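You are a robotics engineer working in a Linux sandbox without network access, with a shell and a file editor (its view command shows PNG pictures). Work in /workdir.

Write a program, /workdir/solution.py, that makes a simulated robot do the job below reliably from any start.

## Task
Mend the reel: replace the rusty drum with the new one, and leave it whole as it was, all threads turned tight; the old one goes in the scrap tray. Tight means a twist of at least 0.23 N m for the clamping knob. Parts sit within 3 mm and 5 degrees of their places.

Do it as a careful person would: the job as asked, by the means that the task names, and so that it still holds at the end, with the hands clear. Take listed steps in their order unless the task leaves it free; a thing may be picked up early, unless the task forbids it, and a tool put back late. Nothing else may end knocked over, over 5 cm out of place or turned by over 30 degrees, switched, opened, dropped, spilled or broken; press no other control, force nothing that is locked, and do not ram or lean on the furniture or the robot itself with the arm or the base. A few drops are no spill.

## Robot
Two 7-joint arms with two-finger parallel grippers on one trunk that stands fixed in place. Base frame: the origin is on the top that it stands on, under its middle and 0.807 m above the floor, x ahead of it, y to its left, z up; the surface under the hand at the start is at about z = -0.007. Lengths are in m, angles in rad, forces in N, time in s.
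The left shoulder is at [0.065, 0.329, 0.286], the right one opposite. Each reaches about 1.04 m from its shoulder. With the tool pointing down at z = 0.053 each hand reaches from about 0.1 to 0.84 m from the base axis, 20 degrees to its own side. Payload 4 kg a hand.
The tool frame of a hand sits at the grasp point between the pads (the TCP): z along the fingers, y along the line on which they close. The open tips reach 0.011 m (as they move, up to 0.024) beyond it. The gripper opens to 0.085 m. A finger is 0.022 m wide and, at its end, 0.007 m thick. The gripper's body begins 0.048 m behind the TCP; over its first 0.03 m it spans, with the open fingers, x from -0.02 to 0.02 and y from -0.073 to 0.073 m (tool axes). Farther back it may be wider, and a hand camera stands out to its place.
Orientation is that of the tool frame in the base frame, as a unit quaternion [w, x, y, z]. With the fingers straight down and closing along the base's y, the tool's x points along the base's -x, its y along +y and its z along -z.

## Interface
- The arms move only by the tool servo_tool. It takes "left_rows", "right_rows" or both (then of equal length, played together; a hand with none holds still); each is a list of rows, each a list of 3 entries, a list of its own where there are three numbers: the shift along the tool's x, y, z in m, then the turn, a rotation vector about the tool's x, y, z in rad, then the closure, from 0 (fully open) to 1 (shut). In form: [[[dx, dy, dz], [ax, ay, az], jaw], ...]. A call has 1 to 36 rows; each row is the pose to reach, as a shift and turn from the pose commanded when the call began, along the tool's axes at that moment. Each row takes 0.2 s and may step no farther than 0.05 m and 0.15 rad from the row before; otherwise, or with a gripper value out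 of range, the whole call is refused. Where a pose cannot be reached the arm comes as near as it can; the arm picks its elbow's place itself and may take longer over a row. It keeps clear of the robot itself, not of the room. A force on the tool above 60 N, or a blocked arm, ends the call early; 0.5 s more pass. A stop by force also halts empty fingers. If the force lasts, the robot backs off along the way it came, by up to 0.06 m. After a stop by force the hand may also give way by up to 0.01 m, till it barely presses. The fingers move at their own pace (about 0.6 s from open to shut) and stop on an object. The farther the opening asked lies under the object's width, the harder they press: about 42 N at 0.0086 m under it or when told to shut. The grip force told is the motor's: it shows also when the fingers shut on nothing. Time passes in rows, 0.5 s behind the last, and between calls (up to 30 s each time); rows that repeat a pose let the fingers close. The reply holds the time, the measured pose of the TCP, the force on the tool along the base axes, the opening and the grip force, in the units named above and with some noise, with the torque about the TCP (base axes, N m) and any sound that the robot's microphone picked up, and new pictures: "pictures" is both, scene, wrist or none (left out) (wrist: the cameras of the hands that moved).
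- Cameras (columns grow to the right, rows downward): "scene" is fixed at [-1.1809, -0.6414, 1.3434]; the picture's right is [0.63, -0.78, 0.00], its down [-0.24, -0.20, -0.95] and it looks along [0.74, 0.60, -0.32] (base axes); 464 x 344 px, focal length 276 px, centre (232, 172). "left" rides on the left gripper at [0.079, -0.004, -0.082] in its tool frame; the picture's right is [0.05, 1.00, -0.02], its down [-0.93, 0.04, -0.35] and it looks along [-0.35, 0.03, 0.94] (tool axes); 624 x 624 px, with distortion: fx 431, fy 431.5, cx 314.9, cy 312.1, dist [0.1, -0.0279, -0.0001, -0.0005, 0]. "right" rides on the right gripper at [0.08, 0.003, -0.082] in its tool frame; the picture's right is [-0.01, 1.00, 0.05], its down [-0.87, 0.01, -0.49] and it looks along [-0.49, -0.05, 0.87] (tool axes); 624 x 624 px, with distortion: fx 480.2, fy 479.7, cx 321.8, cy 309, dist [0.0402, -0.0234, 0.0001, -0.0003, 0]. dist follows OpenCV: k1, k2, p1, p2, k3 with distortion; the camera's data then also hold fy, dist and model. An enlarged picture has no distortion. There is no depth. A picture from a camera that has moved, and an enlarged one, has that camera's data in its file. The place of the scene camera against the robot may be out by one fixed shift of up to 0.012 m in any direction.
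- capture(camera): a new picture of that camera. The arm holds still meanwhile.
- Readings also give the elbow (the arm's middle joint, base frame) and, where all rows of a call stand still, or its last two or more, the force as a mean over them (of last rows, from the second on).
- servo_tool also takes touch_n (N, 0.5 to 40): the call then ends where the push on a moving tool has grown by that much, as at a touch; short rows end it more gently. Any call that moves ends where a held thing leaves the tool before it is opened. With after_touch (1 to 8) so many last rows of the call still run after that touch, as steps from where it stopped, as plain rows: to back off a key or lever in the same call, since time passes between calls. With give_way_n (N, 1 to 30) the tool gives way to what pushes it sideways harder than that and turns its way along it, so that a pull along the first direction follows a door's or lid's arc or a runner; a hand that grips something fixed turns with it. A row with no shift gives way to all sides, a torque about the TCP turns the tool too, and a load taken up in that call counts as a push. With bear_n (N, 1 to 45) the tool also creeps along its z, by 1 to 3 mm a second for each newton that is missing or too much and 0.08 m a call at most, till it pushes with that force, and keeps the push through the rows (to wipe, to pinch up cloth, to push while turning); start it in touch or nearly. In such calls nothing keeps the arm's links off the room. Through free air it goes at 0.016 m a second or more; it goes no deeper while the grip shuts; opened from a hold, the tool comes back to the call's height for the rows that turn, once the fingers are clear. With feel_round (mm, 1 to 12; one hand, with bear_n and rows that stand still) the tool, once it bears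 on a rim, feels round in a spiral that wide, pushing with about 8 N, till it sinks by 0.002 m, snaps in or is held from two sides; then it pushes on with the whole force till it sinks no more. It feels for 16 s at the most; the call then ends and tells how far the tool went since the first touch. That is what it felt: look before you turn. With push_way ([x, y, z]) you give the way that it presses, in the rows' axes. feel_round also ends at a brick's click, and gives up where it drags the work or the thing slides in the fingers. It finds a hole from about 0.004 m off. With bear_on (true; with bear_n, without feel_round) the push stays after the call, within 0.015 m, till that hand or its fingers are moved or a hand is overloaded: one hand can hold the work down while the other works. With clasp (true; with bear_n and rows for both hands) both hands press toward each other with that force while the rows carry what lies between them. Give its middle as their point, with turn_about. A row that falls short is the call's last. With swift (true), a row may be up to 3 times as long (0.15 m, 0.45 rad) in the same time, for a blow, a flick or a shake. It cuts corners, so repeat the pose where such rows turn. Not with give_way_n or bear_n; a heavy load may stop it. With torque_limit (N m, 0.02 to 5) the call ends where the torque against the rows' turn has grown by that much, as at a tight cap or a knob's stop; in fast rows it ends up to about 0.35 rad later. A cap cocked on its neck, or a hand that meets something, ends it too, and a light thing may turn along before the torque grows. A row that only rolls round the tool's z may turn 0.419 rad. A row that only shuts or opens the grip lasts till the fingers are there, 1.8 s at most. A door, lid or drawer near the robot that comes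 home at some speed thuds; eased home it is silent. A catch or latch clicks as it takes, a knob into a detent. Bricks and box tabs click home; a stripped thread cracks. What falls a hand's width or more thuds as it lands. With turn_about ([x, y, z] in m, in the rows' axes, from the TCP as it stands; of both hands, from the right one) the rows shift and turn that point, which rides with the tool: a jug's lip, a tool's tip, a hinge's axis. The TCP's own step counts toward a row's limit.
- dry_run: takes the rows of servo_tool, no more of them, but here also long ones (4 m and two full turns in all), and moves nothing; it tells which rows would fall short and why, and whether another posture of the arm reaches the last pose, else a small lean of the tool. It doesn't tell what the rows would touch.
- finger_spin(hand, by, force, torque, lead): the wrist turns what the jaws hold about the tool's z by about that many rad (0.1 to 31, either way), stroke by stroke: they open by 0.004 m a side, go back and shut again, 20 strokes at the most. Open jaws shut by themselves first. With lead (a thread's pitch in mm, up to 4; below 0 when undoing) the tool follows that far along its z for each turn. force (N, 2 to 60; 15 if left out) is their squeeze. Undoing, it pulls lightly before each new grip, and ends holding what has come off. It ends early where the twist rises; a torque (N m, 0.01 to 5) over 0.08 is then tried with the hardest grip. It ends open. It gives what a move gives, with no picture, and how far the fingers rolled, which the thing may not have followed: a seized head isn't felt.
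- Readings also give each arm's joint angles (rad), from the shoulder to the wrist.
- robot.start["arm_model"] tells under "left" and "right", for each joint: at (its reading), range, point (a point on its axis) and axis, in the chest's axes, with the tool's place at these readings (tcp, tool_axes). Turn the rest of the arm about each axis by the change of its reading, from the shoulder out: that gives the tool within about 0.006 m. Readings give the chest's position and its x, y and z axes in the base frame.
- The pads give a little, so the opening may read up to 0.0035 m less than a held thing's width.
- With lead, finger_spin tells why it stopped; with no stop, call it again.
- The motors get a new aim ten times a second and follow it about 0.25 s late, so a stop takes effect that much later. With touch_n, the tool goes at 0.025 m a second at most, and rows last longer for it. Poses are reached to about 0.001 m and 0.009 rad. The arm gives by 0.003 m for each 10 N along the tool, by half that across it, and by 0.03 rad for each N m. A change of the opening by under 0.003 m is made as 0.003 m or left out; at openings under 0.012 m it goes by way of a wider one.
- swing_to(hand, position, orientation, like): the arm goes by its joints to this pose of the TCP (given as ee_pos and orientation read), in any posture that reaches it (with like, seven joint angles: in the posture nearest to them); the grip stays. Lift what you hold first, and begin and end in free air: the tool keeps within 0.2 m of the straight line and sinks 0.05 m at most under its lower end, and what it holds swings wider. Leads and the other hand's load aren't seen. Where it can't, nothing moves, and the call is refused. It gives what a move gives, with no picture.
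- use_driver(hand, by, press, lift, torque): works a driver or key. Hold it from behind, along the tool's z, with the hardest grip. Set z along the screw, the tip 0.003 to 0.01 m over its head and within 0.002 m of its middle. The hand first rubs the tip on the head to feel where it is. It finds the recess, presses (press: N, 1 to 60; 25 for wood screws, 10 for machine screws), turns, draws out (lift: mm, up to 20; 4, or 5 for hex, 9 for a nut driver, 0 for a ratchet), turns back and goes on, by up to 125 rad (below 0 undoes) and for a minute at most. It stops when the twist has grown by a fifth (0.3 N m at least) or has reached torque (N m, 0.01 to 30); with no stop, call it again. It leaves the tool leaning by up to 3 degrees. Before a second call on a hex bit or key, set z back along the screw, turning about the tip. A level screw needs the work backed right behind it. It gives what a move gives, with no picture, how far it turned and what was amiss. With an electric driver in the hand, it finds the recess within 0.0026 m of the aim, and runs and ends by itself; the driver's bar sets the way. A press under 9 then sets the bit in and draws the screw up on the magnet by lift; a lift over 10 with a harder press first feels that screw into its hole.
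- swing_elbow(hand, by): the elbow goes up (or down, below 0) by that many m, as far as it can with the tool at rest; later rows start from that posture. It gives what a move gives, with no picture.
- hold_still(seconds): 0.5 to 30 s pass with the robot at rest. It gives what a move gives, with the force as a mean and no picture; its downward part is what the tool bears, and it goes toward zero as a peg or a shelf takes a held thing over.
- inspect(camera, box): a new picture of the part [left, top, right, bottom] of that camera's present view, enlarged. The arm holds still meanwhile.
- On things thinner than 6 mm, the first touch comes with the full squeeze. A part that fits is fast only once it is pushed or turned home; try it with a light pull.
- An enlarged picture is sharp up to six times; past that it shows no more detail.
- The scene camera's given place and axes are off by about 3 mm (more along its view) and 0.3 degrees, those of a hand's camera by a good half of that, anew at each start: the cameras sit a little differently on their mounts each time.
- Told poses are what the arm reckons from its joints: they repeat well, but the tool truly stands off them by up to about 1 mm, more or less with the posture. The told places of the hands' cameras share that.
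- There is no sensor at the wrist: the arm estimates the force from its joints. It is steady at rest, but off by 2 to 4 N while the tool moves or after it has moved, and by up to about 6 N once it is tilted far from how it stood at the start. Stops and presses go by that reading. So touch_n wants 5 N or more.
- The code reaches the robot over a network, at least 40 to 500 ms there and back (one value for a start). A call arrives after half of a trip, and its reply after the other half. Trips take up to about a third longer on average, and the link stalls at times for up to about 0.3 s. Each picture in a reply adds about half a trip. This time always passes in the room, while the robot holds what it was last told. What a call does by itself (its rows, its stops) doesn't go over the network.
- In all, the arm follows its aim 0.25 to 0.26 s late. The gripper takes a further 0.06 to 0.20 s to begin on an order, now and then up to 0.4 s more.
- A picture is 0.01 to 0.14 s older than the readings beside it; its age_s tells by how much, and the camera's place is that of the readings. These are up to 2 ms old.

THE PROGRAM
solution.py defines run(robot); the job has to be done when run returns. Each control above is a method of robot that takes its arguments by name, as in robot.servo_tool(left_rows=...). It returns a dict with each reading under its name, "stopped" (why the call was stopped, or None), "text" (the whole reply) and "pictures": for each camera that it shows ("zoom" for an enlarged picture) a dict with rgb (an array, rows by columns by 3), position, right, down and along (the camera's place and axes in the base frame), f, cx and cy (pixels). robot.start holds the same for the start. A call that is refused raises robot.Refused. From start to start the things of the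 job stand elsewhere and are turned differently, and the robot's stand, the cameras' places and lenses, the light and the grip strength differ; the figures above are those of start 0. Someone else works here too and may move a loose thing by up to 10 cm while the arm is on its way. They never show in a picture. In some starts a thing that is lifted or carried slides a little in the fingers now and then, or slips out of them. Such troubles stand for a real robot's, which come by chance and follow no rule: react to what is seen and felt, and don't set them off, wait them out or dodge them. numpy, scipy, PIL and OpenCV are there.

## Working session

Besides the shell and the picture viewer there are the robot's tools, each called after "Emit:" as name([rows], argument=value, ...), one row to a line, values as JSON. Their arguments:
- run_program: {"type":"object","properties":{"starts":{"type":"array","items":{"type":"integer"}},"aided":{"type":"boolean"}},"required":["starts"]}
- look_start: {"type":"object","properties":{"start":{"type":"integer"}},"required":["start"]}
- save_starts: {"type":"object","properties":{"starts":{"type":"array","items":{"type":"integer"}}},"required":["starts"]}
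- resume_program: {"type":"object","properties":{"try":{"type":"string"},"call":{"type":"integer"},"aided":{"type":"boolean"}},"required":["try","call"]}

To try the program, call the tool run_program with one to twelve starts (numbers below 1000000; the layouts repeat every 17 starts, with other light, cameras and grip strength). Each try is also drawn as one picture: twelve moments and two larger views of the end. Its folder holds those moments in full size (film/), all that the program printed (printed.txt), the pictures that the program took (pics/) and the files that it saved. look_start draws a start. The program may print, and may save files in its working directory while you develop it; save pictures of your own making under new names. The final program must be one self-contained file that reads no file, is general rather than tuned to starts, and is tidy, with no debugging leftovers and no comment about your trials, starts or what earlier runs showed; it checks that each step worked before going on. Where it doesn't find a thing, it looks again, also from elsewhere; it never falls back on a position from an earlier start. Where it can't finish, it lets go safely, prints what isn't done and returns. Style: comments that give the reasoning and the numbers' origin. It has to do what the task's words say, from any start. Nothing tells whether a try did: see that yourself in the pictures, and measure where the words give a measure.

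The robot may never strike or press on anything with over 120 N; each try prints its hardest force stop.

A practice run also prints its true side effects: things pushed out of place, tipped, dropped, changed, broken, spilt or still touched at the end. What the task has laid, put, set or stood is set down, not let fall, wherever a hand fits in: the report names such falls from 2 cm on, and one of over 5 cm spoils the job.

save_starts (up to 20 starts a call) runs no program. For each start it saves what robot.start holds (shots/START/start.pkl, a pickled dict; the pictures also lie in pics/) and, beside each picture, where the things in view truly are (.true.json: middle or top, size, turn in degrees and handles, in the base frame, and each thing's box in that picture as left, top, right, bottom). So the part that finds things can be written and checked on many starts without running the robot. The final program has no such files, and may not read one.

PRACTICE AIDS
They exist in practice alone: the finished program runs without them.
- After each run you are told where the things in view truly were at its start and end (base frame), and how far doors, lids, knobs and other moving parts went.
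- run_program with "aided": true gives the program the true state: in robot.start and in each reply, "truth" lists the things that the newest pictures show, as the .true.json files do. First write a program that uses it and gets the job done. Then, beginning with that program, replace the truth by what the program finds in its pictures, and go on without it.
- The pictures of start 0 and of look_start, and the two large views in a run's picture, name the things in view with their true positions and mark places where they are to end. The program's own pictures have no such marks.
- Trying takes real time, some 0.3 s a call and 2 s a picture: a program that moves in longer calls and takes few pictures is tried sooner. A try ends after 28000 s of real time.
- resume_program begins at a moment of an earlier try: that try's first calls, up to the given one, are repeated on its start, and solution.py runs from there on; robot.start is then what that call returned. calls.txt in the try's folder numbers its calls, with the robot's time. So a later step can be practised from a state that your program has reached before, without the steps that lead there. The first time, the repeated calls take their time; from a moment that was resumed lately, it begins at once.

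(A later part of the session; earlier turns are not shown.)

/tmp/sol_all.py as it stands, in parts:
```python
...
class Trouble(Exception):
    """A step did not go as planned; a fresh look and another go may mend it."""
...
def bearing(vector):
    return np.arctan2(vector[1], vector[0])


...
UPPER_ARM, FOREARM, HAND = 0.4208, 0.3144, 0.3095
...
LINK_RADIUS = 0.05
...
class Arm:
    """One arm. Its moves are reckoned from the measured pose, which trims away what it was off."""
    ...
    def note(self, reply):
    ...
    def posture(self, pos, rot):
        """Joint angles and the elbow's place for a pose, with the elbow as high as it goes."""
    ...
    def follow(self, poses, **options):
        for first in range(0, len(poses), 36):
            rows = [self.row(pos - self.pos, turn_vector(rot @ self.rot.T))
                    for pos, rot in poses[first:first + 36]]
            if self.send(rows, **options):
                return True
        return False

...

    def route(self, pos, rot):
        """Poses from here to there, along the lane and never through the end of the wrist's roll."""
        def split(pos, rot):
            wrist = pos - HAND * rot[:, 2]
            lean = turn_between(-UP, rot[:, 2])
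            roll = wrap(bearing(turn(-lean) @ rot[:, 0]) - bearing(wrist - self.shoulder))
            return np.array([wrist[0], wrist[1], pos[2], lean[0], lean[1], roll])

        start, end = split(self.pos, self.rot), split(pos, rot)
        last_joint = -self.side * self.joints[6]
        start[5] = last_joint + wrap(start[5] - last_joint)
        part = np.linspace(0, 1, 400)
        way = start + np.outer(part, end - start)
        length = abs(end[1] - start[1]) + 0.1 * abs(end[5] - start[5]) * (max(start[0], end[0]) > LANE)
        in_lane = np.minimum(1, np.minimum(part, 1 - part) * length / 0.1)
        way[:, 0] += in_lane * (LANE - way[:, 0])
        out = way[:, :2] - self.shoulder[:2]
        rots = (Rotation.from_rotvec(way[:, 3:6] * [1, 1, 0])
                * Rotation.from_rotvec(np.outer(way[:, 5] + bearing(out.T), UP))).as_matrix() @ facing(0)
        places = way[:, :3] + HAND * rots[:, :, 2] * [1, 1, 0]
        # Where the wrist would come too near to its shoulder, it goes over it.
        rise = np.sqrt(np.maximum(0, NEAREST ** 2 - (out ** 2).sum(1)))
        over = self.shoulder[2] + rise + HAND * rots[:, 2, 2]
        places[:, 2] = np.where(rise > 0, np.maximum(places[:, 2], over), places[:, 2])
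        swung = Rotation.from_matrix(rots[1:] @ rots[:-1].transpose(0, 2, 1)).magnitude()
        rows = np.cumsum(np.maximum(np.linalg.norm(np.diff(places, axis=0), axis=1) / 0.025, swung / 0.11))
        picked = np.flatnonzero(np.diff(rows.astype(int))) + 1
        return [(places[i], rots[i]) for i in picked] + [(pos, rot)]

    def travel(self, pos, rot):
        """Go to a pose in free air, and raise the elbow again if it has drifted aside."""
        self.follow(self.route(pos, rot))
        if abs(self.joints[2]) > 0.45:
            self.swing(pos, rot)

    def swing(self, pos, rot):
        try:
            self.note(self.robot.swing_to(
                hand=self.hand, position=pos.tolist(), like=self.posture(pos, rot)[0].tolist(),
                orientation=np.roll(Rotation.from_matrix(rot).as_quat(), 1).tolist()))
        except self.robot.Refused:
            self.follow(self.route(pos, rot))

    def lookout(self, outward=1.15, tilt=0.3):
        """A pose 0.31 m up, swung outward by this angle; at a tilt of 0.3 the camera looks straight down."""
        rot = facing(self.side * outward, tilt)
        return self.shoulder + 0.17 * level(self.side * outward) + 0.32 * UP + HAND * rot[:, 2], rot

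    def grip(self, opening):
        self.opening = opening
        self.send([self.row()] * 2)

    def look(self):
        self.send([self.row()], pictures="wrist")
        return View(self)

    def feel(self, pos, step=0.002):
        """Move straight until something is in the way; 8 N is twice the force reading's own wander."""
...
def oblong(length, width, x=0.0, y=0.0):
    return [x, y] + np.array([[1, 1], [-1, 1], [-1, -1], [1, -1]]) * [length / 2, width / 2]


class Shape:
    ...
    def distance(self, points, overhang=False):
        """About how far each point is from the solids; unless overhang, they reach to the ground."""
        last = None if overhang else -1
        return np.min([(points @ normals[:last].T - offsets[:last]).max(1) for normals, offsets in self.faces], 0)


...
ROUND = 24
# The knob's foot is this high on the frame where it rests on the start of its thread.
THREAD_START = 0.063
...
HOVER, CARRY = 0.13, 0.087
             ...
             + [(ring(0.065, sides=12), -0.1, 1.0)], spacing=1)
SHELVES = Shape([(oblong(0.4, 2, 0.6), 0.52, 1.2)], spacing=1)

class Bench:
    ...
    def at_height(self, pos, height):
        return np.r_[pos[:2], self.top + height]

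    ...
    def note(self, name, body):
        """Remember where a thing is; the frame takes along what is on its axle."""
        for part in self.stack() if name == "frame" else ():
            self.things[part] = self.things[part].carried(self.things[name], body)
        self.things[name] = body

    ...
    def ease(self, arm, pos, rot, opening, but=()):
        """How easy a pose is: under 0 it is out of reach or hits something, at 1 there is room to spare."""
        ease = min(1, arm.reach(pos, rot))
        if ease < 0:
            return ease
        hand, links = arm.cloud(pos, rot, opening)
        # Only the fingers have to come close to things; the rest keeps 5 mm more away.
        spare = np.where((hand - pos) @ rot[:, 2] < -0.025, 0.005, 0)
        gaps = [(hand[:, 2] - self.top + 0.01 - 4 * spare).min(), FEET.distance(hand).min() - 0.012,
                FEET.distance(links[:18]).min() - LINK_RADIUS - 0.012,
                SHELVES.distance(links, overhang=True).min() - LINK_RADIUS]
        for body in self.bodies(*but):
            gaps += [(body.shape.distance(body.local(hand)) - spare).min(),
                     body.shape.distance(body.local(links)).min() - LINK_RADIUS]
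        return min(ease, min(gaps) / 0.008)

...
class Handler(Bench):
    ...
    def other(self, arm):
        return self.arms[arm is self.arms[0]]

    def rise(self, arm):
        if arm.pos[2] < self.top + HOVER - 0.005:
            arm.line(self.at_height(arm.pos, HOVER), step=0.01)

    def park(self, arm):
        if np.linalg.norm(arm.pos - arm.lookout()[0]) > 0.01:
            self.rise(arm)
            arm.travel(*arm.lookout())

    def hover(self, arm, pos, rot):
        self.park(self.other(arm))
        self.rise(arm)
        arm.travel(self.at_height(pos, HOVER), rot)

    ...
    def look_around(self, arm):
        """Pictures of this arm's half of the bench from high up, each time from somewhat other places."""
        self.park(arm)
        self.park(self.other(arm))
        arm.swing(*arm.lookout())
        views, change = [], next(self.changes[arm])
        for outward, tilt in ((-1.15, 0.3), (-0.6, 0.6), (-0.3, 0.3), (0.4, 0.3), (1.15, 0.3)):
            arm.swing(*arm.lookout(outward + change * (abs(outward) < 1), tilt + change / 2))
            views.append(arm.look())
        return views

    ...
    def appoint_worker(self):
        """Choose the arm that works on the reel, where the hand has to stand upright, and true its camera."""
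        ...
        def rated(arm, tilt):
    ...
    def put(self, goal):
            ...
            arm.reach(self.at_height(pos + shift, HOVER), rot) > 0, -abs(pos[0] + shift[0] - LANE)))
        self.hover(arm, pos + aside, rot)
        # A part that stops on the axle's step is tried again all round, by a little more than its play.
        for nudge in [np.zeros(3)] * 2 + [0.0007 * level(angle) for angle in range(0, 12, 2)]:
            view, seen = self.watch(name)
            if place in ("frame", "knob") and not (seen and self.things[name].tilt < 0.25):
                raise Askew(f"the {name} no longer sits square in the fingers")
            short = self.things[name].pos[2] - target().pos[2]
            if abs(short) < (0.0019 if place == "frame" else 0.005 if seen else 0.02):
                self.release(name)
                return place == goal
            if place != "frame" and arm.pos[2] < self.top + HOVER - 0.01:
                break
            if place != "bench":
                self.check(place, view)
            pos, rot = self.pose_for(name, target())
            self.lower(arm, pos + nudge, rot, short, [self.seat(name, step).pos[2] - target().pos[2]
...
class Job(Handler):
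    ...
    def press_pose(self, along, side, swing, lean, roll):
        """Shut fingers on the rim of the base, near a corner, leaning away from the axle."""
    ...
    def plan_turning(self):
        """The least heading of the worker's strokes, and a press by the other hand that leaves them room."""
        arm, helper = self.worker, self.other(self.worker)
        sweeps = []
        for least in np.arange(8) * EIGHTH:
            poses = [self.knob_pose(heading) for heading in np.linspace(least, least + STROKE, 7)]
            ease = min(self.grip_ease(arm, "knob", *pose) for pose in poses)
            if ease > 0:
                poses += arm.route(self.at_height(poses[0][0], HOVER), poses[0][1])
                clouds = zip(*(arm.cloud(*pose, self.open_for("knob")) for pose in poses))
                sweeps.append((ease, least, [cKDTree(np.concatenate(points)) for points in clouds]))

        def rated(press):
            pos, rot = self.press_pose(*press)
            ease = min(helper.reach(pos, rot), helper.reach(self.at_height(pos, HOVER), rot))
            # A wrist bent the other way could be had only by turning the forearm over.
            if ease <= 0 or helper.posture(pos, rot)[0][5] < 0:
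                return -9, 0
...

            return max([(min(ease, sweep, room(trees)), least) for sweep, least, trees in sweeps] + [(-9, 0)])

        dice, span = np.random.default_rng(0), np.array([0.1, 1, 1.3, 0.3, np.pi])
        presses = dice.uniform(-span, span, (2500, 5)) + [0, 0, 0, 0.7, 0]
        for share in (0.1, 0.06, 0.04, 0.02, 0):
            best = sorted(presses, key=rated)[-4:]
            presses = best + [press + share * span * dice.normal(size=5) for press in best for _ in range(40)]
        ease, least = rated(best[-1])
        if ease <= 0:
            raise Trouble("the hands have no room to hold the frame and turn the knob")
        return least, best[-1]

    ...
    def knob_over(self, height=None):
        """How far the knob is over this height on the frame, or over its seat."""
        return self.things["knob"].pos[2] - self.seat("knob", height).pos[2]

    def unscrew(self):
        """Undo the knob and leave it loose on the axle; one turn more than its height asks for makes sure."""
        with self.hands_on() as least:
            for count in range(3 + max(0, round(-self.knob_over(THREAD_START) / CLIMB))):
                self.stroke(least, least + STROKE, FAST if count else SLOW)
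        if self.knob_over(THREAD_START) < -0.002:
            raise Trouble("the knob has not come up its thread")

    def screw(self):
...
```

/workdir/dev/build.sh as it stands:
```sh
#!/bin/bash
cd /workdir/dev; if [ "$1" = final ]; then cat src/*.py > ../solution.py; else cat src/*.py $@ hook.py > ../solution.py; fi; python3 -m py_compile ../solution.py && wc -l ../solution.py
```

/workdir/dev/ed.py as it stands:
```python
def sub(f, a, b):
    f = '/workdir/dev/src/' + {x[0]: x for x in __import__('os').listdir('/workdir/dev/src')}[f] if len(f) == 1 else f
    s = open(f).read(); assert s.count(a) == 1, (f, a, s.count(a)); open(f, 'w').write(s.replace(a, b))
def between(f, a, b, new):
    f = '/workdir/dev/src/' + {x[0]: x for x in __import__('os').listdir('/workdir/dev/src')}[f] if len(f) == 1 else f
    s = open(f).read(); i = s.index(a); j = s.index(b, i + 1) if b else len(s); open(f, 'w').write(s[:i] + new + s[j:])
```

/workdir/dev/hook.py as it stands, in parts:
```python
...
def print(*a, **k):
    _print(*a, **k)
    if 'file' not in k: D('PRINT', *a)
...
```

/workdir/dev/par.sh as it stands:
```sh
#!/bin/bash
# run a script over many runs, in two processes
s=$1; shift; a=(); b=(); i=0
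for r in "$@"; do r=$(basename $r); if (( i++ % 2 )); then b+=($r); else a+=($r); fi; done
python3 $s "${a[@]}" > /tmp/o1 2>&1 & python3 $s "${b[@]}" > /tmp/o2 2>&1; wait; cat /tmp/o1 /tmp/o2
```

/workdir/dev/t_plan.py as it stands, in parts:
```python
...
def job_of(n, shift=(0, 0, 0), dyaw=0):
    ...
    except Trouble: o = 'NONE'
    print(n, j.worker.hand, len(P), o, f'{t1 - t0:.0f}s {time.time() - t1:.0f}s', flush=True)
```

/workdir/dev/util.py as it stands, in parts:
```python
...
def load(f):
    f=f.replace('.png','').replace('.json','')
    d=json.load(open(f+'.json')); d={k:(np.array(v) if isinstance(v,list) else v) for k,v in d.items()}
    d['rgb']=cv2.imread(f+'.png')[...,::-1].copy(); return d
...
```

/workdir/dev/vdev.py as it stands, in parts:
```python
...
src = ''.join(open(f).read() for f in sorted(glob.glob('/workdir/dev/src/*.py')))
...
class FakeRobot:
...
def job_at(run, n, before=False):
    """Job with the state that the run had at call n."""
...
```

```bash
cd /workdir/dev; cat > /tmp/t.py <<'E'
from vdev import *
np.set_printoptions(precision=3)
L=pickle.load(open('layouts.pkl','rb'))
for d in sorted(glob.glob('../runs/*/log.pkl')):
    try: G=pickle.load(open(d,'rb'))
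    except Exception: continue
    for r in G:
        ls=[l for l in r.get('text','').split('\n') if 'leant' in l]
        if ls:
            h='left' if 'left' in ls[0] else 'right'; print(d[8:-8],r['call'][0],ls[0][:60],r[h+'_elbow']); break
for n in sorted(L):
    T=L[n]; f=lambda k: (T[k]['centre'][:2],T[k]['yaw']) if k in T else None
    print(n,'punch',f('heavy hole punch'),'printer',f('postage label printer'),'riser',f('leaflet riser'))
print([k for k in L[0]])
E
python3 - < /tmp/t.py | cut -c1-400
```

```text
023_start0 53 the left upper arm leant on something, up to 69 N [0.389, 0.3481, 0.5481]
026_start26 51 the left upper arm leant on something, up to 33 N [0.3521, 0.2539, 0.579]
026_start32 72 the left upper arm leant on something, up to 57 N [0.346, 0.2368, 0.58]
0 punch ([0.541, 0.463], -90.0) printer ([0.562, -0.342], -90.0) riser ([0.511, 0.031], -90.0)
1 punch None printer ([0.625, -0.363], -88.0) riser ([0.615, -0.025], -87.0)
2 punch None printer ([0.593, -0.376], -87.0) riser ([0.568, -0.043], -87.0)
3 punch None printer ([0.574, -0.146], -95.0) riser ([0.583, 0.221], -93.0)
4 punch ([0.561, 0.448], -87.0) printer ([0.625, -0.355], -87.0) riser ([0.592, -0.01], -94.0)
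5 punch ([0.569, 0.361], -87.0) printer ([0.643, -0.441], -87.0) riser ([0.559, -0.08], -86.0)
6 punch ([0.619, 0.394], -93.0) printer ([0.605, -0.411], -93.0) riser ([0.593, -0.064], -93.0)
7 punch None printer ([0.592, -0.16], -95.0) riser ([0.58, 0.177], -98.0)
8 punch ([0.6, 0.375], -94.0) printer ([0.57, -0.43], -94.0) riser ([0.542, -0.085], -96.0)
9 punch ([0.496, 0.362], -89.0) printer ([0.53, -0.443], -89.0) riser ([0.533, -0.104], -96.0)
10 punch None printer ([0.591, -0.067], -84.0) riser ([0.526, 0.288], -85.0)
11 punch None printer ([0.57, -0.469], -92.0) riser ([0.576, -0.131], -99.0)
12 punch None printer None riser ([0.534, -0.098], -99.0)
13 punch ([0.635, 0.643], -96.0) printer ([0.579, -0.161], -96.0) riser ([0.592, 0.195], -103.0)
14 punch None printer ([0.56, -0.107], -92.0) riser ([0.588, 0.253], -90.0)
15 punch ([0.481, 0.362], -87.0) printer None riser ([0.547, -0.08], -85.0)
16 punch ([0.578, 0.642], -94.0) printer None riser ([0.55, 0.172], -96.0)
['reel frame', 'new drum', 'strap spool', 'side plate', 'reel scrap', 'reel leaflet', 'leaflet riser', 'punch lever', 'reel parts board', 'scrap tray', 'punch waste drawer', 'punch pins', 'heavy hole punch', 'label roll lid', 'postage label printer']
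```

```bash
cd /workdir/dev; cat > t_elmax.py <<'E'
from vdev import *
np.set_printoptions(precision=2)
for d in sys.argv[1:]:
    G=pickle.load(open(d+'/log.pkl','rb')); o=[]
    for h in ('left','right'):
        A=Arm(FakeRobot(G[0]),h); r=max(G,key=lambda r:r[h+'_elbow'][0]); A.note(r)
        o.append(f"{h[0]} #{r['call'][0]} {np.array(r[h+'_elbow'])} pred {A.posture(A.pos,A.rot)[1][0]:.2f} q3 {A.joints[2]:.2f} tcp {A.pos}")
    print(d[8:],*o)
E
python3 t_elmax.py ../runs/02[56]*
```

```text
025_start0 l #94 [0.36 0.3  0.58] pred 0.36 q3 -0.07 tcp [0.2  0.15 0.02] r #199 [ 0.28 -0.18  0.61] pred 0.23 q3 -0.34 tcp [ 0.33 -0.02  0.04]
025_start10 l #54 [0.26 0.6  0.55] pred 0.29 q3 -0.19 tcp [0.3  0.39 0.02] r #30 [ 0.32 -0.1   0.53] pred 0.17 q3 -0.94 tcp [0.28 0.19 0.14]
025_start14 l #209 [0.3  0.19 0.6 ] pred 0.30 q3 0.10 tcp [0.23 0.35 0.02] r #134 [ 0.31 -0.12  0.56] pred 0.17 q3 -0.87 tcp [0.3  0.22 0.15]
025_start3 l #408 [0.31 0.58 0.51] pred 0.31 q3 0.04 tcp [0.35 0.3  0.02] r #333 [ 0.33 -0.06  0.47] pred 0.24 q3 -0.78 tcp [0.4  0.24 0.13]
025_start6 l #148 [0.39 0.13 0.46] pred 0.30 q3 -0.82 tcp [ 0.34 -0.12  0.13] r #251 [ 0.3  -0.35  0.63] pred 0.30 q3 0.02 tcp [ 0.26 -0.35  0.03]
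025_start8 l #364 [0.37 0.25 0.56] pred 0.36 q3 -0.13 tcp [0.22 0.06 0.02] r #216 [ 0.29 -0.25  0.63] pred 0.29 q3 0.14 tcp [ 0.22 -0.29  0.03]
026_start18 l #109 [0.35 0.23 0.57] pred 0.34 q3 -0.10 tcp [ 0.29 -0.    0.03] r #227 [ 0.27 -0.25  0.64] pred 0.28 q3 0.10 tcp [ 0.35 -0.24  0.03]
026_start19 l #196 [0.35 0.24 0.58] pred 0.33 q3 -0.12 tcp [0.26 0.03 0.03] r #30 [ 0.26 -0.23  0.65] pred 0.11 q3 -1.00 tcp [ 0.17 -0.02  0.12]
026_start21 l #52 [0.36 0.27 0.57] pred 0.35 q3 -0.11 tcp [0.24 0.07 0.02] r #231 [ 0.28 -0.23  0.63] pred 0.29 q3 0.18 tcp [ 0.23 -0.27  0.03]
026_start22 l #2 [0.11 0.31 0.7 ] pred 0.09 q3 -0.32 tcp [0.28 0.07 0.27] r #30 [ 0.3  -0.26  0.63] pred 0.17 q3 -0.89 tcp [ 0.3  -0.02  0.12]
026_start24 l #221 [0.28 0.41 0.64] pred 0.22 q3 0.58 tcp [0.33 0.52 0.12] r #30 [ 0.32 -0.12  0.54] pred 0.17 q3 -0.96 tcp [0.29 0.17 0.15]
026_start26 l #51 [0.35 0.25 0.58] pred 0.34 q3 -0.06 tcp [0.26 0.04 0.04] r #30 [ 0.26 -0.26  0.65] pred 0.13 q3 -0.96 tcp [ 0.23 -0.03  0.13]
026_start27 l #361 [0.31 0.54 0.55] pred 0.30 q3 0.09 tcp [0.3  0.39 0.02] r #233 [ 0.34 -0.15  0.54] pred 0.21 q3 -0.86 tcp [0.35 0.15 0.12]
026_start28 l #370 [0.4  0.21 0.5 ] pred 0.30 q3 -0.77 tcp [ 0.28 -0.11  0.12] r #501 [ 0.33 -0.36  0.6 ] pred 0.32 q3 0.26 tcp [ 0.21 -0.38  0.02]
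026_start29 l #330 [0.36 0.24 0.56] pred 0.36 q3 -0.06 tcp [0.25 0.03 0.03] r #289 [ 0.27 -0.12  0.58] pred 0.22 q3 -0.25 tcp [0.33 0.07 0.03]
026_start30 l #341 [0.32 0.47 0.59] pred 0.30 q3 0.17 tcp [0.31 0.36 0.02] r #30 [ 0.32 -0.12  0.55] pred 0.17 q3 -0.96 tcp [0.28 0.16 0.14]
026_start32 l #73 [0.35 0.24 0.58] pred 0.34 q3 -0.09 tcp [0.25 0.03 0.03] r #28 [ 0.24 -0.25  0.66] pred 0.10 q3 -1.00 tcp [ 0.18 -0.03  0.13]
026_start33 l #54 [0.33 0.46 0.59] pred 0.33 q3 -0.05 tcp [0.3  0.29 0.02] r #30 [ 0.32 -0.13  0.55] pred 0.16 q3 -0.97 tcp [0.26 0.15 0.14]
```

```bash
cd /workdir/dev; cat > t_drift.py <<'E'
from vdev import *
np.set_printoptions(precision=2); O=[]
for d in sys.argv[1:]:
    G=pickle.load(open(d+'/log.pkl','rb'))
    for h in ('left','right'):
        A=Arm(FakeRobot(G[0]),h)
        for i in range(2,len(G)):
            r=G[i]; A.note(r)
            if r['call'][1]=='servo_tool' and h+'_rows' in r['call'][2] and len(r['call'][2][h+'_rows'])>4 and max(G[i-1][h+'_ee_pos'][2],G[i-2][h+'_ee_pos'][2])<0.25 and abs(A.joints[2])>0.3:
                O.append((r[h+'_elbow'][0],f"{d[8:]} {h[0]} #{r['call'][0]} {np.array(r[h+'_elbow'])} pred {A.posture(A.pos,A.rot)[1][0]:.2f} q3 {G[i-1][h+'_joint angles'][2]:.2f}->{A.joints[2]:.2f} tcp {np.array(G[i-1][h+'_ee_pos'])}->{A.pos}"))
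for o in sorted(O,reverse=True)[:14]: print(o[1])
E
python3 t_drift.py ../runs/02[56]*; grep -h REFUSED ../runs/026*/dbg.txt | cut -d' ' -f3- | sort | uniq -c
```

```text
025_start3 r #397 [ 0.31 -0.05  0.47] pred 0.25 q3 -0.03->-0.48 tcp [0.4  0.24 0.08]->[0.4  0.24 0.08]
025_start3 r #365 [ 0.31 -0.05  0.48] pred 0.25 q3 -0.02->-0.48 tcp [0.4  0.24 0.08]->[0.4  0.24 0.08]
025_start3 r #401 [ 0.3  -0.04  0.47] pred 0.25 q3 -0.03->-0.48 tcp [0.4  0.24 0.08]->[0.4  0.24 0.08]
025_start3 r #385 [ 0.3  -0.04  0.47] pred 0.25 q3 -0.03->-0.48 tcp [0.4  0.24 0.08]->[0.4  0.24 0.08]
025_start3 r #356 [ 0.3  -0.05  0.48] pred 0.25 q3 -0.03->-0.48 tcp [0.4  0.24 0.08]->[0.4  0.24 0.08]
025_start3 r #393 [ 0.3  -0.04  0.47] pred 0.25 q3 -0.03->-0.48 tcp [0.4  0.24 0.08]->[0.4  0.24 0.08]
025_start3 r #361 [ 0.3  -0.05  0.48] pred 0.25 q3 -0.03->-0.48 tcp [0.4  0.24 0.08]->[0.4  0.24 0.08]
025_start3 r #406 [ 0.3  -0.04  0.48] pred 0.25 q3 -0.03->-0.47 tcp [0.4  0.24 0.08]->[0.4  0.24 0.08]
025_start3 r #389 [ 0.3  -0.04  0.47] pred 0.25 q3 -0.03->-0.48 tcp [0.4  0.24 0.08]->[0.4  0.24 0.08]
025_start3 r #381 [ 0.3  -0.04  0.47] pred 0.25 q3 -0.03->-0.48 tcp [0.4  0.24 0.08]->[0.4  0.24 0.08]
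025_start3 r #377 [ 0.3  -0.04  0.47] pred 0.25 q3 -0.03->-0.48 tcp [0.4  0.24 0.08]->[0.4  0.24 0.08]
025_start3 r #352 [ 0.3  -0.05  0.48] pred 0.25 q3 -0.02->-0.48 tcp [0.4  0.24 0.08]->[0.4  0.24 0.08]
025_start3 r #373 [ 0.3  -0.04  0.48] pred 0.25 q3 -0.03->-0.48 tcp [0.4  0.24 0.08]->[0.4  0.24 0.08]
025_start3 r #369 [ 0.3  -0.04  0.47] pred 0.25 q3 -0.03->-0.48 tcp [0.4  0.24 0.08]->[0.4  0.24 0.08]
```

```bash
cd /workdir/dev; sed -i 's/ and abs(A.joints\[2\])>0.3:/ and abs(A.joints[2])>0.3 and A.pos[2]>0.1:/; s/\[:14\]/[:8]/' t_drift.py; python3 t_drift.py ../runs/02[56]*; cat ../runs/026*/dbg.txt | grep -c REFUSED
```

```text
025_start14 l #213 [0.29 0.46 0.61] pred 0.24 q3 -0.03->0.47 tcp [0.23 0.35 0.12]->[0.29 0.56 0.12]
026_start24 r #314 [ 0.28 -0.08  0.54] pred 0.24 q3 -0.16->-0.32 tcp [0.27 0.27 0.12]->[0.4  0.19 0.12]
026_start24 r #193 [ 0.28 -0.08  0.54] pred 0.24 q3 -0.29->-0.31 tcp [0.4  0.19 0.02]->[0.4  0.19 0.12]
026_start24 r #319 [ 0.28 -0.09  0.55] pred 0.24 q3 -0.29->-0.33 tcp [0.39 0.19 0.02]->[0.39 0.19 0.12]
026_start24 r #292 [ 0.28 -0.08  0.54] pred 0.24 q3 -0.08->-0.30 tcp [0.27 0.27 0.12]->[0.4  0.19 0.12]
026_start24 r #297 [ 0.28 -0.08  0.54] pred 0.24 q3 -0.28->-0.30 tcp [0.4  0.19 0.03]->[0.4  0.19 0.12]
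026_start24 l #221 [0.28 0.41 0.64] pred 0.22 q3 -0.04->0.58 tcp [0.27 0.26 0.12]->[0.33 0.52 0.12]
026_start28 r #35 [ 0.27 -0.26  0.65] pred 0.15 q3 0.00->-0.87 tcp [ 0.25 -0.04  0.12]->[ 0.25 -0.04  0.11]
0
```

```bash
cd /workdir/dev; cat > /tmp/e.py <<'E'
from ed import *
sub('b','''    def route(self, pos, rot):
        """Poses from here to there, along the lane and never through the end of the wrist's roll."""''','''    def route(self, first, last):
        """The poses from one to another, along the lane and never through the end of the wrist's roll."""''')
sub('b','''        start, end = split(self.pos, self.rot), split(pos, rot)
''','''        start, end = split(*first), split(*last)
''')
sub('b','''for i in picked] + [(pos, rot)]''','''for i in picked] + [last]''')
between('b','    def travel','    def swing','''    def travel(self, pos, rot):
        """Go to a pose in free air.

        Rows that carry the hand round its shoulder let the elbow drift out toward the shelves. So a
        folded arm first turns by its joints, and an elbow that has drifted all the same is raised again.
        """
        if self.folded:
            self.swing(*self.folded_toward(pos, rot))
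        self.follow(self.route((self.pos, self.rot), (pos, rot)))
        if abs(self.joints[2]) > 0.25:
            self.swing(pos, rot)

    def fold(self):
        """Draw the hand in and up, and turn the arm away to its own side."""
        if not self.folded:
            self.follow(self.route((self.pos, self.rot), self.folded_toward(self.pos, self.rot)))
        if np.linalg.norm(self.pos - self.lookout()[0]) > 0.01:
            self.swing(*self.lookout())

    def folded_toward(self, pos, rot):
        outward = self.side * bearing(pos - HAND * rot[:, 2] - self.shoulder)
        return self.lookout(np.clip(outward, -1.15, 1.15))

    @property
    def folded(self):
        return self.pos[2] > 0.29 and self.joints[1] < 0

''')
sub('b','''        except self.robot.Refused:
            self.follow(self.route(pos, rot))''','''        except self.robot.Refused:
            self.follow(self.route((self.pos, self.rot), (pos, rot)))''')
between('f','    def park','    def hover','''    def park(self, arm):
        self.rise(arm)
        arm.fold()

''')
sub('f','''        arm.swing(*arm.lookout())
''','')
sub('g','''                poses += arm.route(self.at_height(poses[0][0], HOVER), poses[0][1])
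''','''                over = self.at_height(poses[0][0], HOVER), poses[0][1]
                poses += arm.route(arm.folded_toward(*over), over)
''')
sub('g','''        if self.knob_over(THREAD_START) < -0.002:
            raise Trouble("the knob has not come up its thread")
''','')
sub('e','oblong(0.4, 2, 0.6), 0.52','oblong(0.4, 2, 0.575), 0.52')
sub('e','''                SHELVES.distance(links, overhang=True).min() - LINK_RADIUS]''','''                (SHELVES.distance(links, overhang=True).min() - LINK_RADIUS) / 3]''')
sub('e',"""# The knob's foot is this high on the frame where it rests on the start of its thread.""","""# The knob's foot is at most about this high on the frame where it rests on the start of its thread.""")
sub('f','''            if abs(short) < (0.0019 if''','''            if -0.006 < short < (0.0019 if''')
E
python3 - < /tmp/e.py && ./build.sh; cat > t_turn.py <<'E'
from t_plan import *
import vdev
src2=vdev.src.replace('''        ease, least = rated(best[-1])\n''','''        ease, least = rated(best[-1]); self.merit=ease; self.sw=[round(s[0],2) for s in sweeps]\n'''); exec(compile(src2,'x','exec'),vars(sys.modules['t_plan'])); exec(compile(src2,'x','exec'),vars(vdev))
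np.set_printoptions(precision=2)
for n in sys.argv[1:]:
    j = job_of(int(n)) if n.isdigit() else job_at(n,60); j.appoint_worker(); h = j.other(j.worker); t1 = time.time()
    try:
        r = j.plan_turning(); o = f'{r[1]} elbow {h.posture(*j.press_pose(*r[1]))[1]}'
    except Exception as e: o = 'NONE '+str(e)[:30]
    print(n, j.worker.hand, f'{j.merit:.2f}', np.array(j.sw), o, f'{time.time() - t1:.0f}s', flush=True)
E
./par.sh t_turn.py $(seq 0 16) 026_start22 026_start26 026_start32 | sort -n
```

```text
1490 ../solution.py
0 right 0.28 [0.09 1.   1.   0.88] [-0.06  0.15 -0.45  0.55 -0.03] elbow [0.33 0.25 0.6 ] 4s
1 right 0.31 [0.86 1.   1.   0.11] [-0.05  0.37 -0.91  0.8   0.09] elbow [0.33 0.05 0.46] 4s
2 right 0.49 [1 1 1] [-0.08  0.47  0.17  0.56 -0.11] elbow [0.31 0.2  0.6 ] 4s
3 right 0.34 [0.34 0.34 0.34] [-0.06 -0.75 -0.37  0.87 -1.31] elbow [0.31 0.55 0.54] 4s
4 right 0.44 [0.04 1.   1.   0.93] [-0.08  0.25 -0.16  0.56 -0.  ] elbow [0.32 0.23 0.6 ] 4s
5 right 0.04 [1.   1.   0.93 0.04] [-0.07  0.6  -0.34  0.47 -0.03] elbow [0.3  0.2  0.61] 4s
6 right 0.22 [1 1 1] [-0.09  0.45 -0.31  0.62  0.54] elbow [0.31 0.19 0.59] 4s
7 right 1.00 [1 1 1] [-0.08 -0.29 -0.41  0.85 -1.52] elbow [0.23 0.62 0.54] 4s
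8 right 0.73 [1 1] [-0.08  0.29 -0.05  0.59 -0.01] elbow [0.31 0.2  0.59] 4s
9 right -0.15 [0.98 1.   1.  ] NONE the hands have no room to hold 4s
10 right 1.00 [0.21 1.   1.   0.76] [-0.09 -1.21 -0.04  0.67  0.03] elbow [0.27 0.55 0.58] 4s
11 right -0.01 [1 1 1] NONE the hands have no room to hold 4s
12 right 0.17 [1 1 1] [-0.09  0.48 -0.7   0.62  0.2 ] elbow [0.31 0.2  0.59] 4s
13 right 0.95 [1 1 1] [-0.08 -0.14  0.34  0.77  0.  ] elbow [0.28 0.57 0.56] 4s
14 right 0.34 [0.34 0.34] [-0.05 -0.85 -0.53  0.94 -1.35] elbow [0.07 0.69 0.51] 4s
15 right 0.78 [1.   1.   0.98] [-0.07  0.25 -0.08  0.57 -0.01] elbow [0.31 0.2  0.6 ] 4s
16 right 0.49 [1 1 1] [-0.1   0.97  0.6   0.81  0.45] elbow [0.31 0.55 0.55] 4s
026_start22 right -0.04 [1 1 1] NONE the hands have no room to hold 4s
026_start26 right 0.24 [0.24 1.   1.   0.73] [ 0.08 -0.98 -0.33  0.59  0.66] elbow [0.31 0.21 0.6 ] 4s
026_start32 right 0.77 [0.25 1.   1.   0.72] [ 0.08 -0.47 -0.12  0.57 -0.  ] elbow [0.31 0.19 0.6 ] 4s
```

```bash
cd /workdir/dev; ls; wc -l src/*; cat src/a_head.py src/b_arm.py
```

```text
base.py
build.sh
c1.py
e1.py
e10.py
e2.py
e3.py
e4.py
e5.py
e6.py
e7.py
e8.py
e9.py
e9h.py
ed.py
geo.py
hook.py
layouts.pkl
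layouts.py
mont.py
par.sh
src
t.py
t_drift.py
t_elbow.py
t_elmax.py
t_frame.py
t_knobz.py
t_lift.py
t_log.py
t_plan.py
t_rows.py
t_show.py
t_survey.py
t_turn.py
util.py
vdev.py
why.py
   58 src/a_head.py
  204 src/b_arm.py
  135 src/c_shapes.py
  221 src/d_view.py
  278 src/e_bench.py
  321 src/f_handle.py
  203 src/g_job.py
 1420 total
"""Replace the rusty spring drum of a strap reel with the new one."""
import collections
import contextlib
import functools
import itertools

import cv2
import numpy as np
from scipy.spatial import cKDTree
from scipy.spatial.transform import Rotation

UP = np.array([0.0, 0.0, 1.0])


class Trouble(Exception):
    """A step did not go as planned; a fresh look and another go may mend it."""


class Slipped(Trouble):
    """The held part has left the fingers."""


class Askew(Trouble):
    """The held part has to be laid down and gripped anew."""


def wrap(angle, period=2 * np.pi):
    return (angle + period / 2) % period - period / 2


def bearing(vector):
    return np.arctan2(vector[1], vector[0])


def level(angle):
    """The level unit vector of this bearing."""
    return np.array([np.cos(angle), np.sin(angle), 0.0])


def turn(vector):
    return Rotation.from_rotvec(vector).as_matrix()


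def turn_vector(matrix):
    return Rotation.from_matrix(matrix).as_rotvec()


def turn_between(a, b):
    """The shortest rotation vector that takes unit vector a to unit vector b."""
    axis = np.cross(a, b)
    sine = np.linalg.norm(axis)
    return axis * np.arctan2(sine, a @ b) / max(sine, 1e-12)


def facing(heading, tilt=0.0):
    """Tool axes: fingers down, camera toward heading, fingers then tipped that way by tilt."""
    return Rotation.from_euler("ZXY", [heading, np.pi, tilt]).as_matrix()


# ---------------------------------------------------------------- the arms

# Link lengths and the shoulder's place, as robot.start["arm_model"] gives them.
UPPER_ARM, FOREARM, HAND = 0.4208, 0.3144, 0.3095
SHOULDER = np.array([0.06, 0.33, 0.2857])
# The elbow's range lets the wrist be 0.244 to 0.735 m from the shoulder; these keep off the ends.
NEAREST, FARTHEST = 0.252, 0.728
# The last joint ends at 3.05 rad, and beyond 2.6 rad the arm makes way with its elbow.
MOST_ROLL = 2.55
# The wrist bends by 2.04 rad at most.
MOST_FLEX = 1.97
LINK_RADIUS = 0.05
# Along this x a hand passes both arms' feet and the mast, and stays short of the bench's back.
LANE = 0.28
WIDEST = 0.085


def tip_reach(opening):
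    """How far the fingertips stand beyond the TCP: they swing on links 57 mm long."""
    return np.sqrt(0.05705 ** 2 - (opening / 2 - 0.0051) ** 2) - 0.0325


def closure(opening):
    return float(np.clip(1 - opening / WIDEST, 0, 1))


class Arm:
    """One arm. Its moves are reckoned from the measured pose, which trims away what it was off."""

    def __init__(self, robot, hand):
        self.robot, self.hand = robot, hand
        self.side = 1 if hand == "left" else -1
        self.shoulder = SHOULDER * [1, self.side, 1]
        self.opening = WIDEST
        self.mount_error, self.bench_tint = np.zeros(6), np.zeros(3)
        self.note(robot.start)

    def note(self, reply):
        def read(name):
            return np.array(reply[f"{self.hand}_{name}"], float)

        self.reply = reply
        self.pos, self.joints = read("ee_pos"), read("joint angles")
        self.rot = Rotation.from_quat(np.roll(read("orientation"), -1)).as_matrix()
        self.width, self.force, self.torque = float(read("width")), read("force"), read("ft_torque")

    def posture(self, pos, rot):
        """Joint angles and the elbow's place for a pose, with the elbow as high as it goes."""
        wrist = pos - HAND * rot[:, 2] - self.shoulder
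        out = level(bearing(wrist))
        across = np.cross(UP, out)
        bend = np.arccos(np.clip(
            (wrist @ wrist - UPPER_ARM ** 2 - FOREARM ** 2) / (2 * UPPER_ARM * FOREARM), -1, 1))
        pitch = np.arctan2(wrist @ out, wrist[2]) - np.arctan2(
            FOREARM * np.sin(bend), UPPER_ARM + FOREARM * np.cos(bend))
        forearm = np.sin(pitch + bend) * out + np.cos(pitch + bend) * UP
        hinge = turn_between(forearm, rot[:, 2])
        flex = np.copysign(np.linalg.norm(hinge) + 1e-9, hinge @ across)
        hinge /= flex
        twist = np.arctan2(np.cross(across, hinge) @ forearm, across @ hinge)
        zero = np.cross(rot[:, 2], hinge)
        roll = np.arctan2(np.cross(zero, rot[:, 0]) @ rot[:, 2], zero @ rot[:, 0])
        joints = [-self.side * bearing(wrist), pitch, 0, bend, self.side * twist, flex, self.side * roll]
        return np.array(joints), self.shoulder + UPPER_ARM * (np.sin(pitch) * out + np.cos(pitch) * UP)

    def reach(self, pos, rot):
        """How well the arm reaches a pose: under 0 not at all, from 1 on with room to spare."""
        span = np.linalg.norm(pos - HAND * rot[:, 2] - self.shoulder)
        ease = min(span - NEAREST, FARTHEST - span) / 0.025
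        if ease < 0:
            return ease
        joints = np.abs(self.posture(pos, rot)[0])
        return min(ease, (MOST_ROLL - joints[6]) / 0.4, (MOST_FLEX - joints[5]) / 0.15)

    def cloud(self, pos, rot, opening):
        """Points on the hand's edges, and the middles of balls of LINK_RADIUS from there to the shoulder."""
        joints = [pos - 0.19 * rot[:, 2], pos - HAND * rot[:, 2], self.posture(pos, rot)[1], self.shoulder]
        return (pos + hand_shape(round(opening, 3)).points @ rot.T,
                np.concatenate([np.linspace(a, b, 9) for a, b in zip(joints, joints[1:])]))

    def send(self, rows, pictures="none", **options):
        """Play rows; tell whether the touch or twist asked for has ended them."""
        try:
            self.note(self.robot.servo_tool(**{self.hand + "_rows": rows}, pictures=pictures, **options))
        except self.robot.Refused as refusal:
            raise Trouble(f"a move was refused: {refusal}") from refusal
        stopped = self.reply["stopped"]
        if stopped and "left the tool" in stopped:
            raise Slipped("the part slipped out of the fingers")
        if stopped and (not options or "blocked" in stopped):
            raise Trouble(f"the {self.hand} arm was stopped: {stopped}")
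        if "out of reach" in self.reply["text"]:
            raise Trouble(f"the {self.hand} arm fell short of its pose")
        return bool(stopped)

    def row(self, shift=(0, 0, 0), spin=(0, 0, 0)):
        """A row from a shift and a rotation vector in the base's axes."""
        return [(shift @ self.rot).tolist(), (spin @ self.rot).tolist(), closure(self.opening)]

    def follow(self, poses, **options):
        for first in range(0, len(poses), 36):
            rows = [self.row(pos - self.pos, turn_vector(rot @ self.rot.T))
                    for pos, rot in poses[first:first + 36]]
            if self.send(rows, **options):
                return True
        return False

    def line(self, pos, rot=None, step=0.02, twist=0.12, **options):
        """Move straight, by step (m) and twist (rad) a row."""
        shift = pos - self.pos
        spin = np.zeros(3) if rot is None else turn_vector(rot @ self.rot.T)
        count = int(max(np.linalg.norm(shift) / step, np.linalg.norm(spin) / twist)) + 1
        return self.follow([(self.pos + shift * part, turn(spin * part) @ self.rot)
                            for part in np.arange(1, count + 1) / count], **options)

    def settle(self, pos, rot):
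        """Go straight to a pose near by and trim away what the arm is off."""
        for _ in range(3):
            if np.abs((pos - self.pos) / [1, 1, 3]).max() < 0.00025 and np.abs(rot - self.rot).max() < 0.007:
                return
            self.line(pos, rot)

    def route(self, first, last):
        """The poses from one to another, along the lane and never through the end of the wrist's roll."""
        def split(pos, rot):
            wrist = pos - HAND * rot[:, 2]
            lean = turn_between(-UP, rot[:, 2])
            roll = wrap(bearing(turn(-lean) @ rot[:, 0]) - bearing(wrist - self.shoulder))
            return np.array([wrist[0], wrist[1], pos[2], lean[0], lean[1], roll])

        start, end = split(*first), split(*last)
        last_joint = -self.side * self.joints[6]
        start[5] = last_joint + wrap(start[5] - last_joint)
        part = np.linspace(0, 1, 400)
        way = start + np.outer(part, end - start)
        length = abs(end[1] - start[1]) + 0.1 * abs(end[5] - start[5]) * (max(start[0], end[0]) > LANE)
        in_lane = np.minimum(1, np.minimum(part, 1 - part) * length / 0.1)
        way[:, 0] += in_lane * (LANE - way[:, 0])
        out = way[:, :2] - self.shoulder[:2]
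        rots = (Rotation.from_rotvec(way[:, 3:6] * [1, 1, 0])
                * Rotation.from_rotvec(np.outer(way[:, 5] + bearing(out.T), UP))).as_matrix() @ facing(0)
        places = way[:, :3] + HAND * rots[:, :, 2] * [1, 1, 0]
        # Where the wrist would come too near to its shoulder, it goes over it.
        rise = np.sqrt(np.maximum(0, NEAREST ** 2 - (out ** 2).sum(1)))
        over = self.shoulder[2] + rise + HAND * rots[:, 2, 2]
        places[:, 2] = np.where(rise > 0, np.maximum(places[:, 2], over), places[:, 2])
        swung = Rotation.from_matrix(rots[1:] @ rots[:-1].transpose(0, 2, 1)).magnitude()
        rows = np.cumsum(np.maximum(np.linalg.norm(np.diff(places, axis=0), axis=1) / 0.025, swung / 0.11))
        picked = np.flatnonzero(np.diff(rows.astype(int))) + 1
        return [(places[i], rots[i]) for i in picked] + [last]

    def travel(self, pos, rot):
        """Go to a pose in free air.

        Rows that carry the hand round its shoulder let the elbow drift out toward the shelves. So a
        folded arm first turns by its joints, and an elbow that has drifted all the same is raised again.
        """
        if self.folded:
            self.swing(*self.folded_toward(pos, rot))
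        self.follow(self.route((self.pos, self.rot), (pos, rot)))
        if abs(self.joints[2]) > 0.25:
            self.swing(pos, rot)

    def fold(self):
        """Draw the hand in and up, and turn the arm away to its own side."""
        if not self.folded:
            self.follow(self.route((self.pos, self.rot), self.folded_toward(self.pos, self.rot)))
        if np.linalg.norm(self.pos - self.lookout()[0]) > 0.01:
            self.swing(*self.lookout())

    def folded_toward(self, pos, rot):
        outward = self.side * bearing(pos - HAND * rot[:, 2] - self.shoulder)
        return self.lookout(np.clip(outward, -1.15, 1.15))

    @property
    def folded(self):
        return self.pos[2] > 0.29 and self.joints[1] < 0

    def swing(self, pos, rot):
        try:
            self.note(self.robot.swing_to(
                hand=self.hand, position=pos.tolist(), like=self.posture(pos, rot)[0].tolist(),
                orientation=np.roll(Rotation.from_matrix(rot).as_quat(), 1).tolist()))
        except self.robot.Refused:
            self.follow(self.route((self.pos, self.rot), (pos, rot)))

    def lookout(self, outward=1.15, tilt=0.3):
        """A pose 0.31 m up, swung outward by this angle; at a tilt of 0.3 the camera looks straight down."""
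        rot = facing(self.side * outward, tilt)
        return self.shoulder + 0.17 * level(self.side * outward) + 0.32 * UP + HAND * rot[:, 2], rot

    def grip(self, opening):
        self.opening = opening
        self.send([self.row()] * 2)

    def look(self):
        self.send([self.row()], pictures="wrist")
        return View(self)

    def feel(self, pos, step=0.002):
        """Move straight until something is in the way; 8 N is twice the force reading's own wander."""
        return self.line(pos, step=step, touch_n=8)
```

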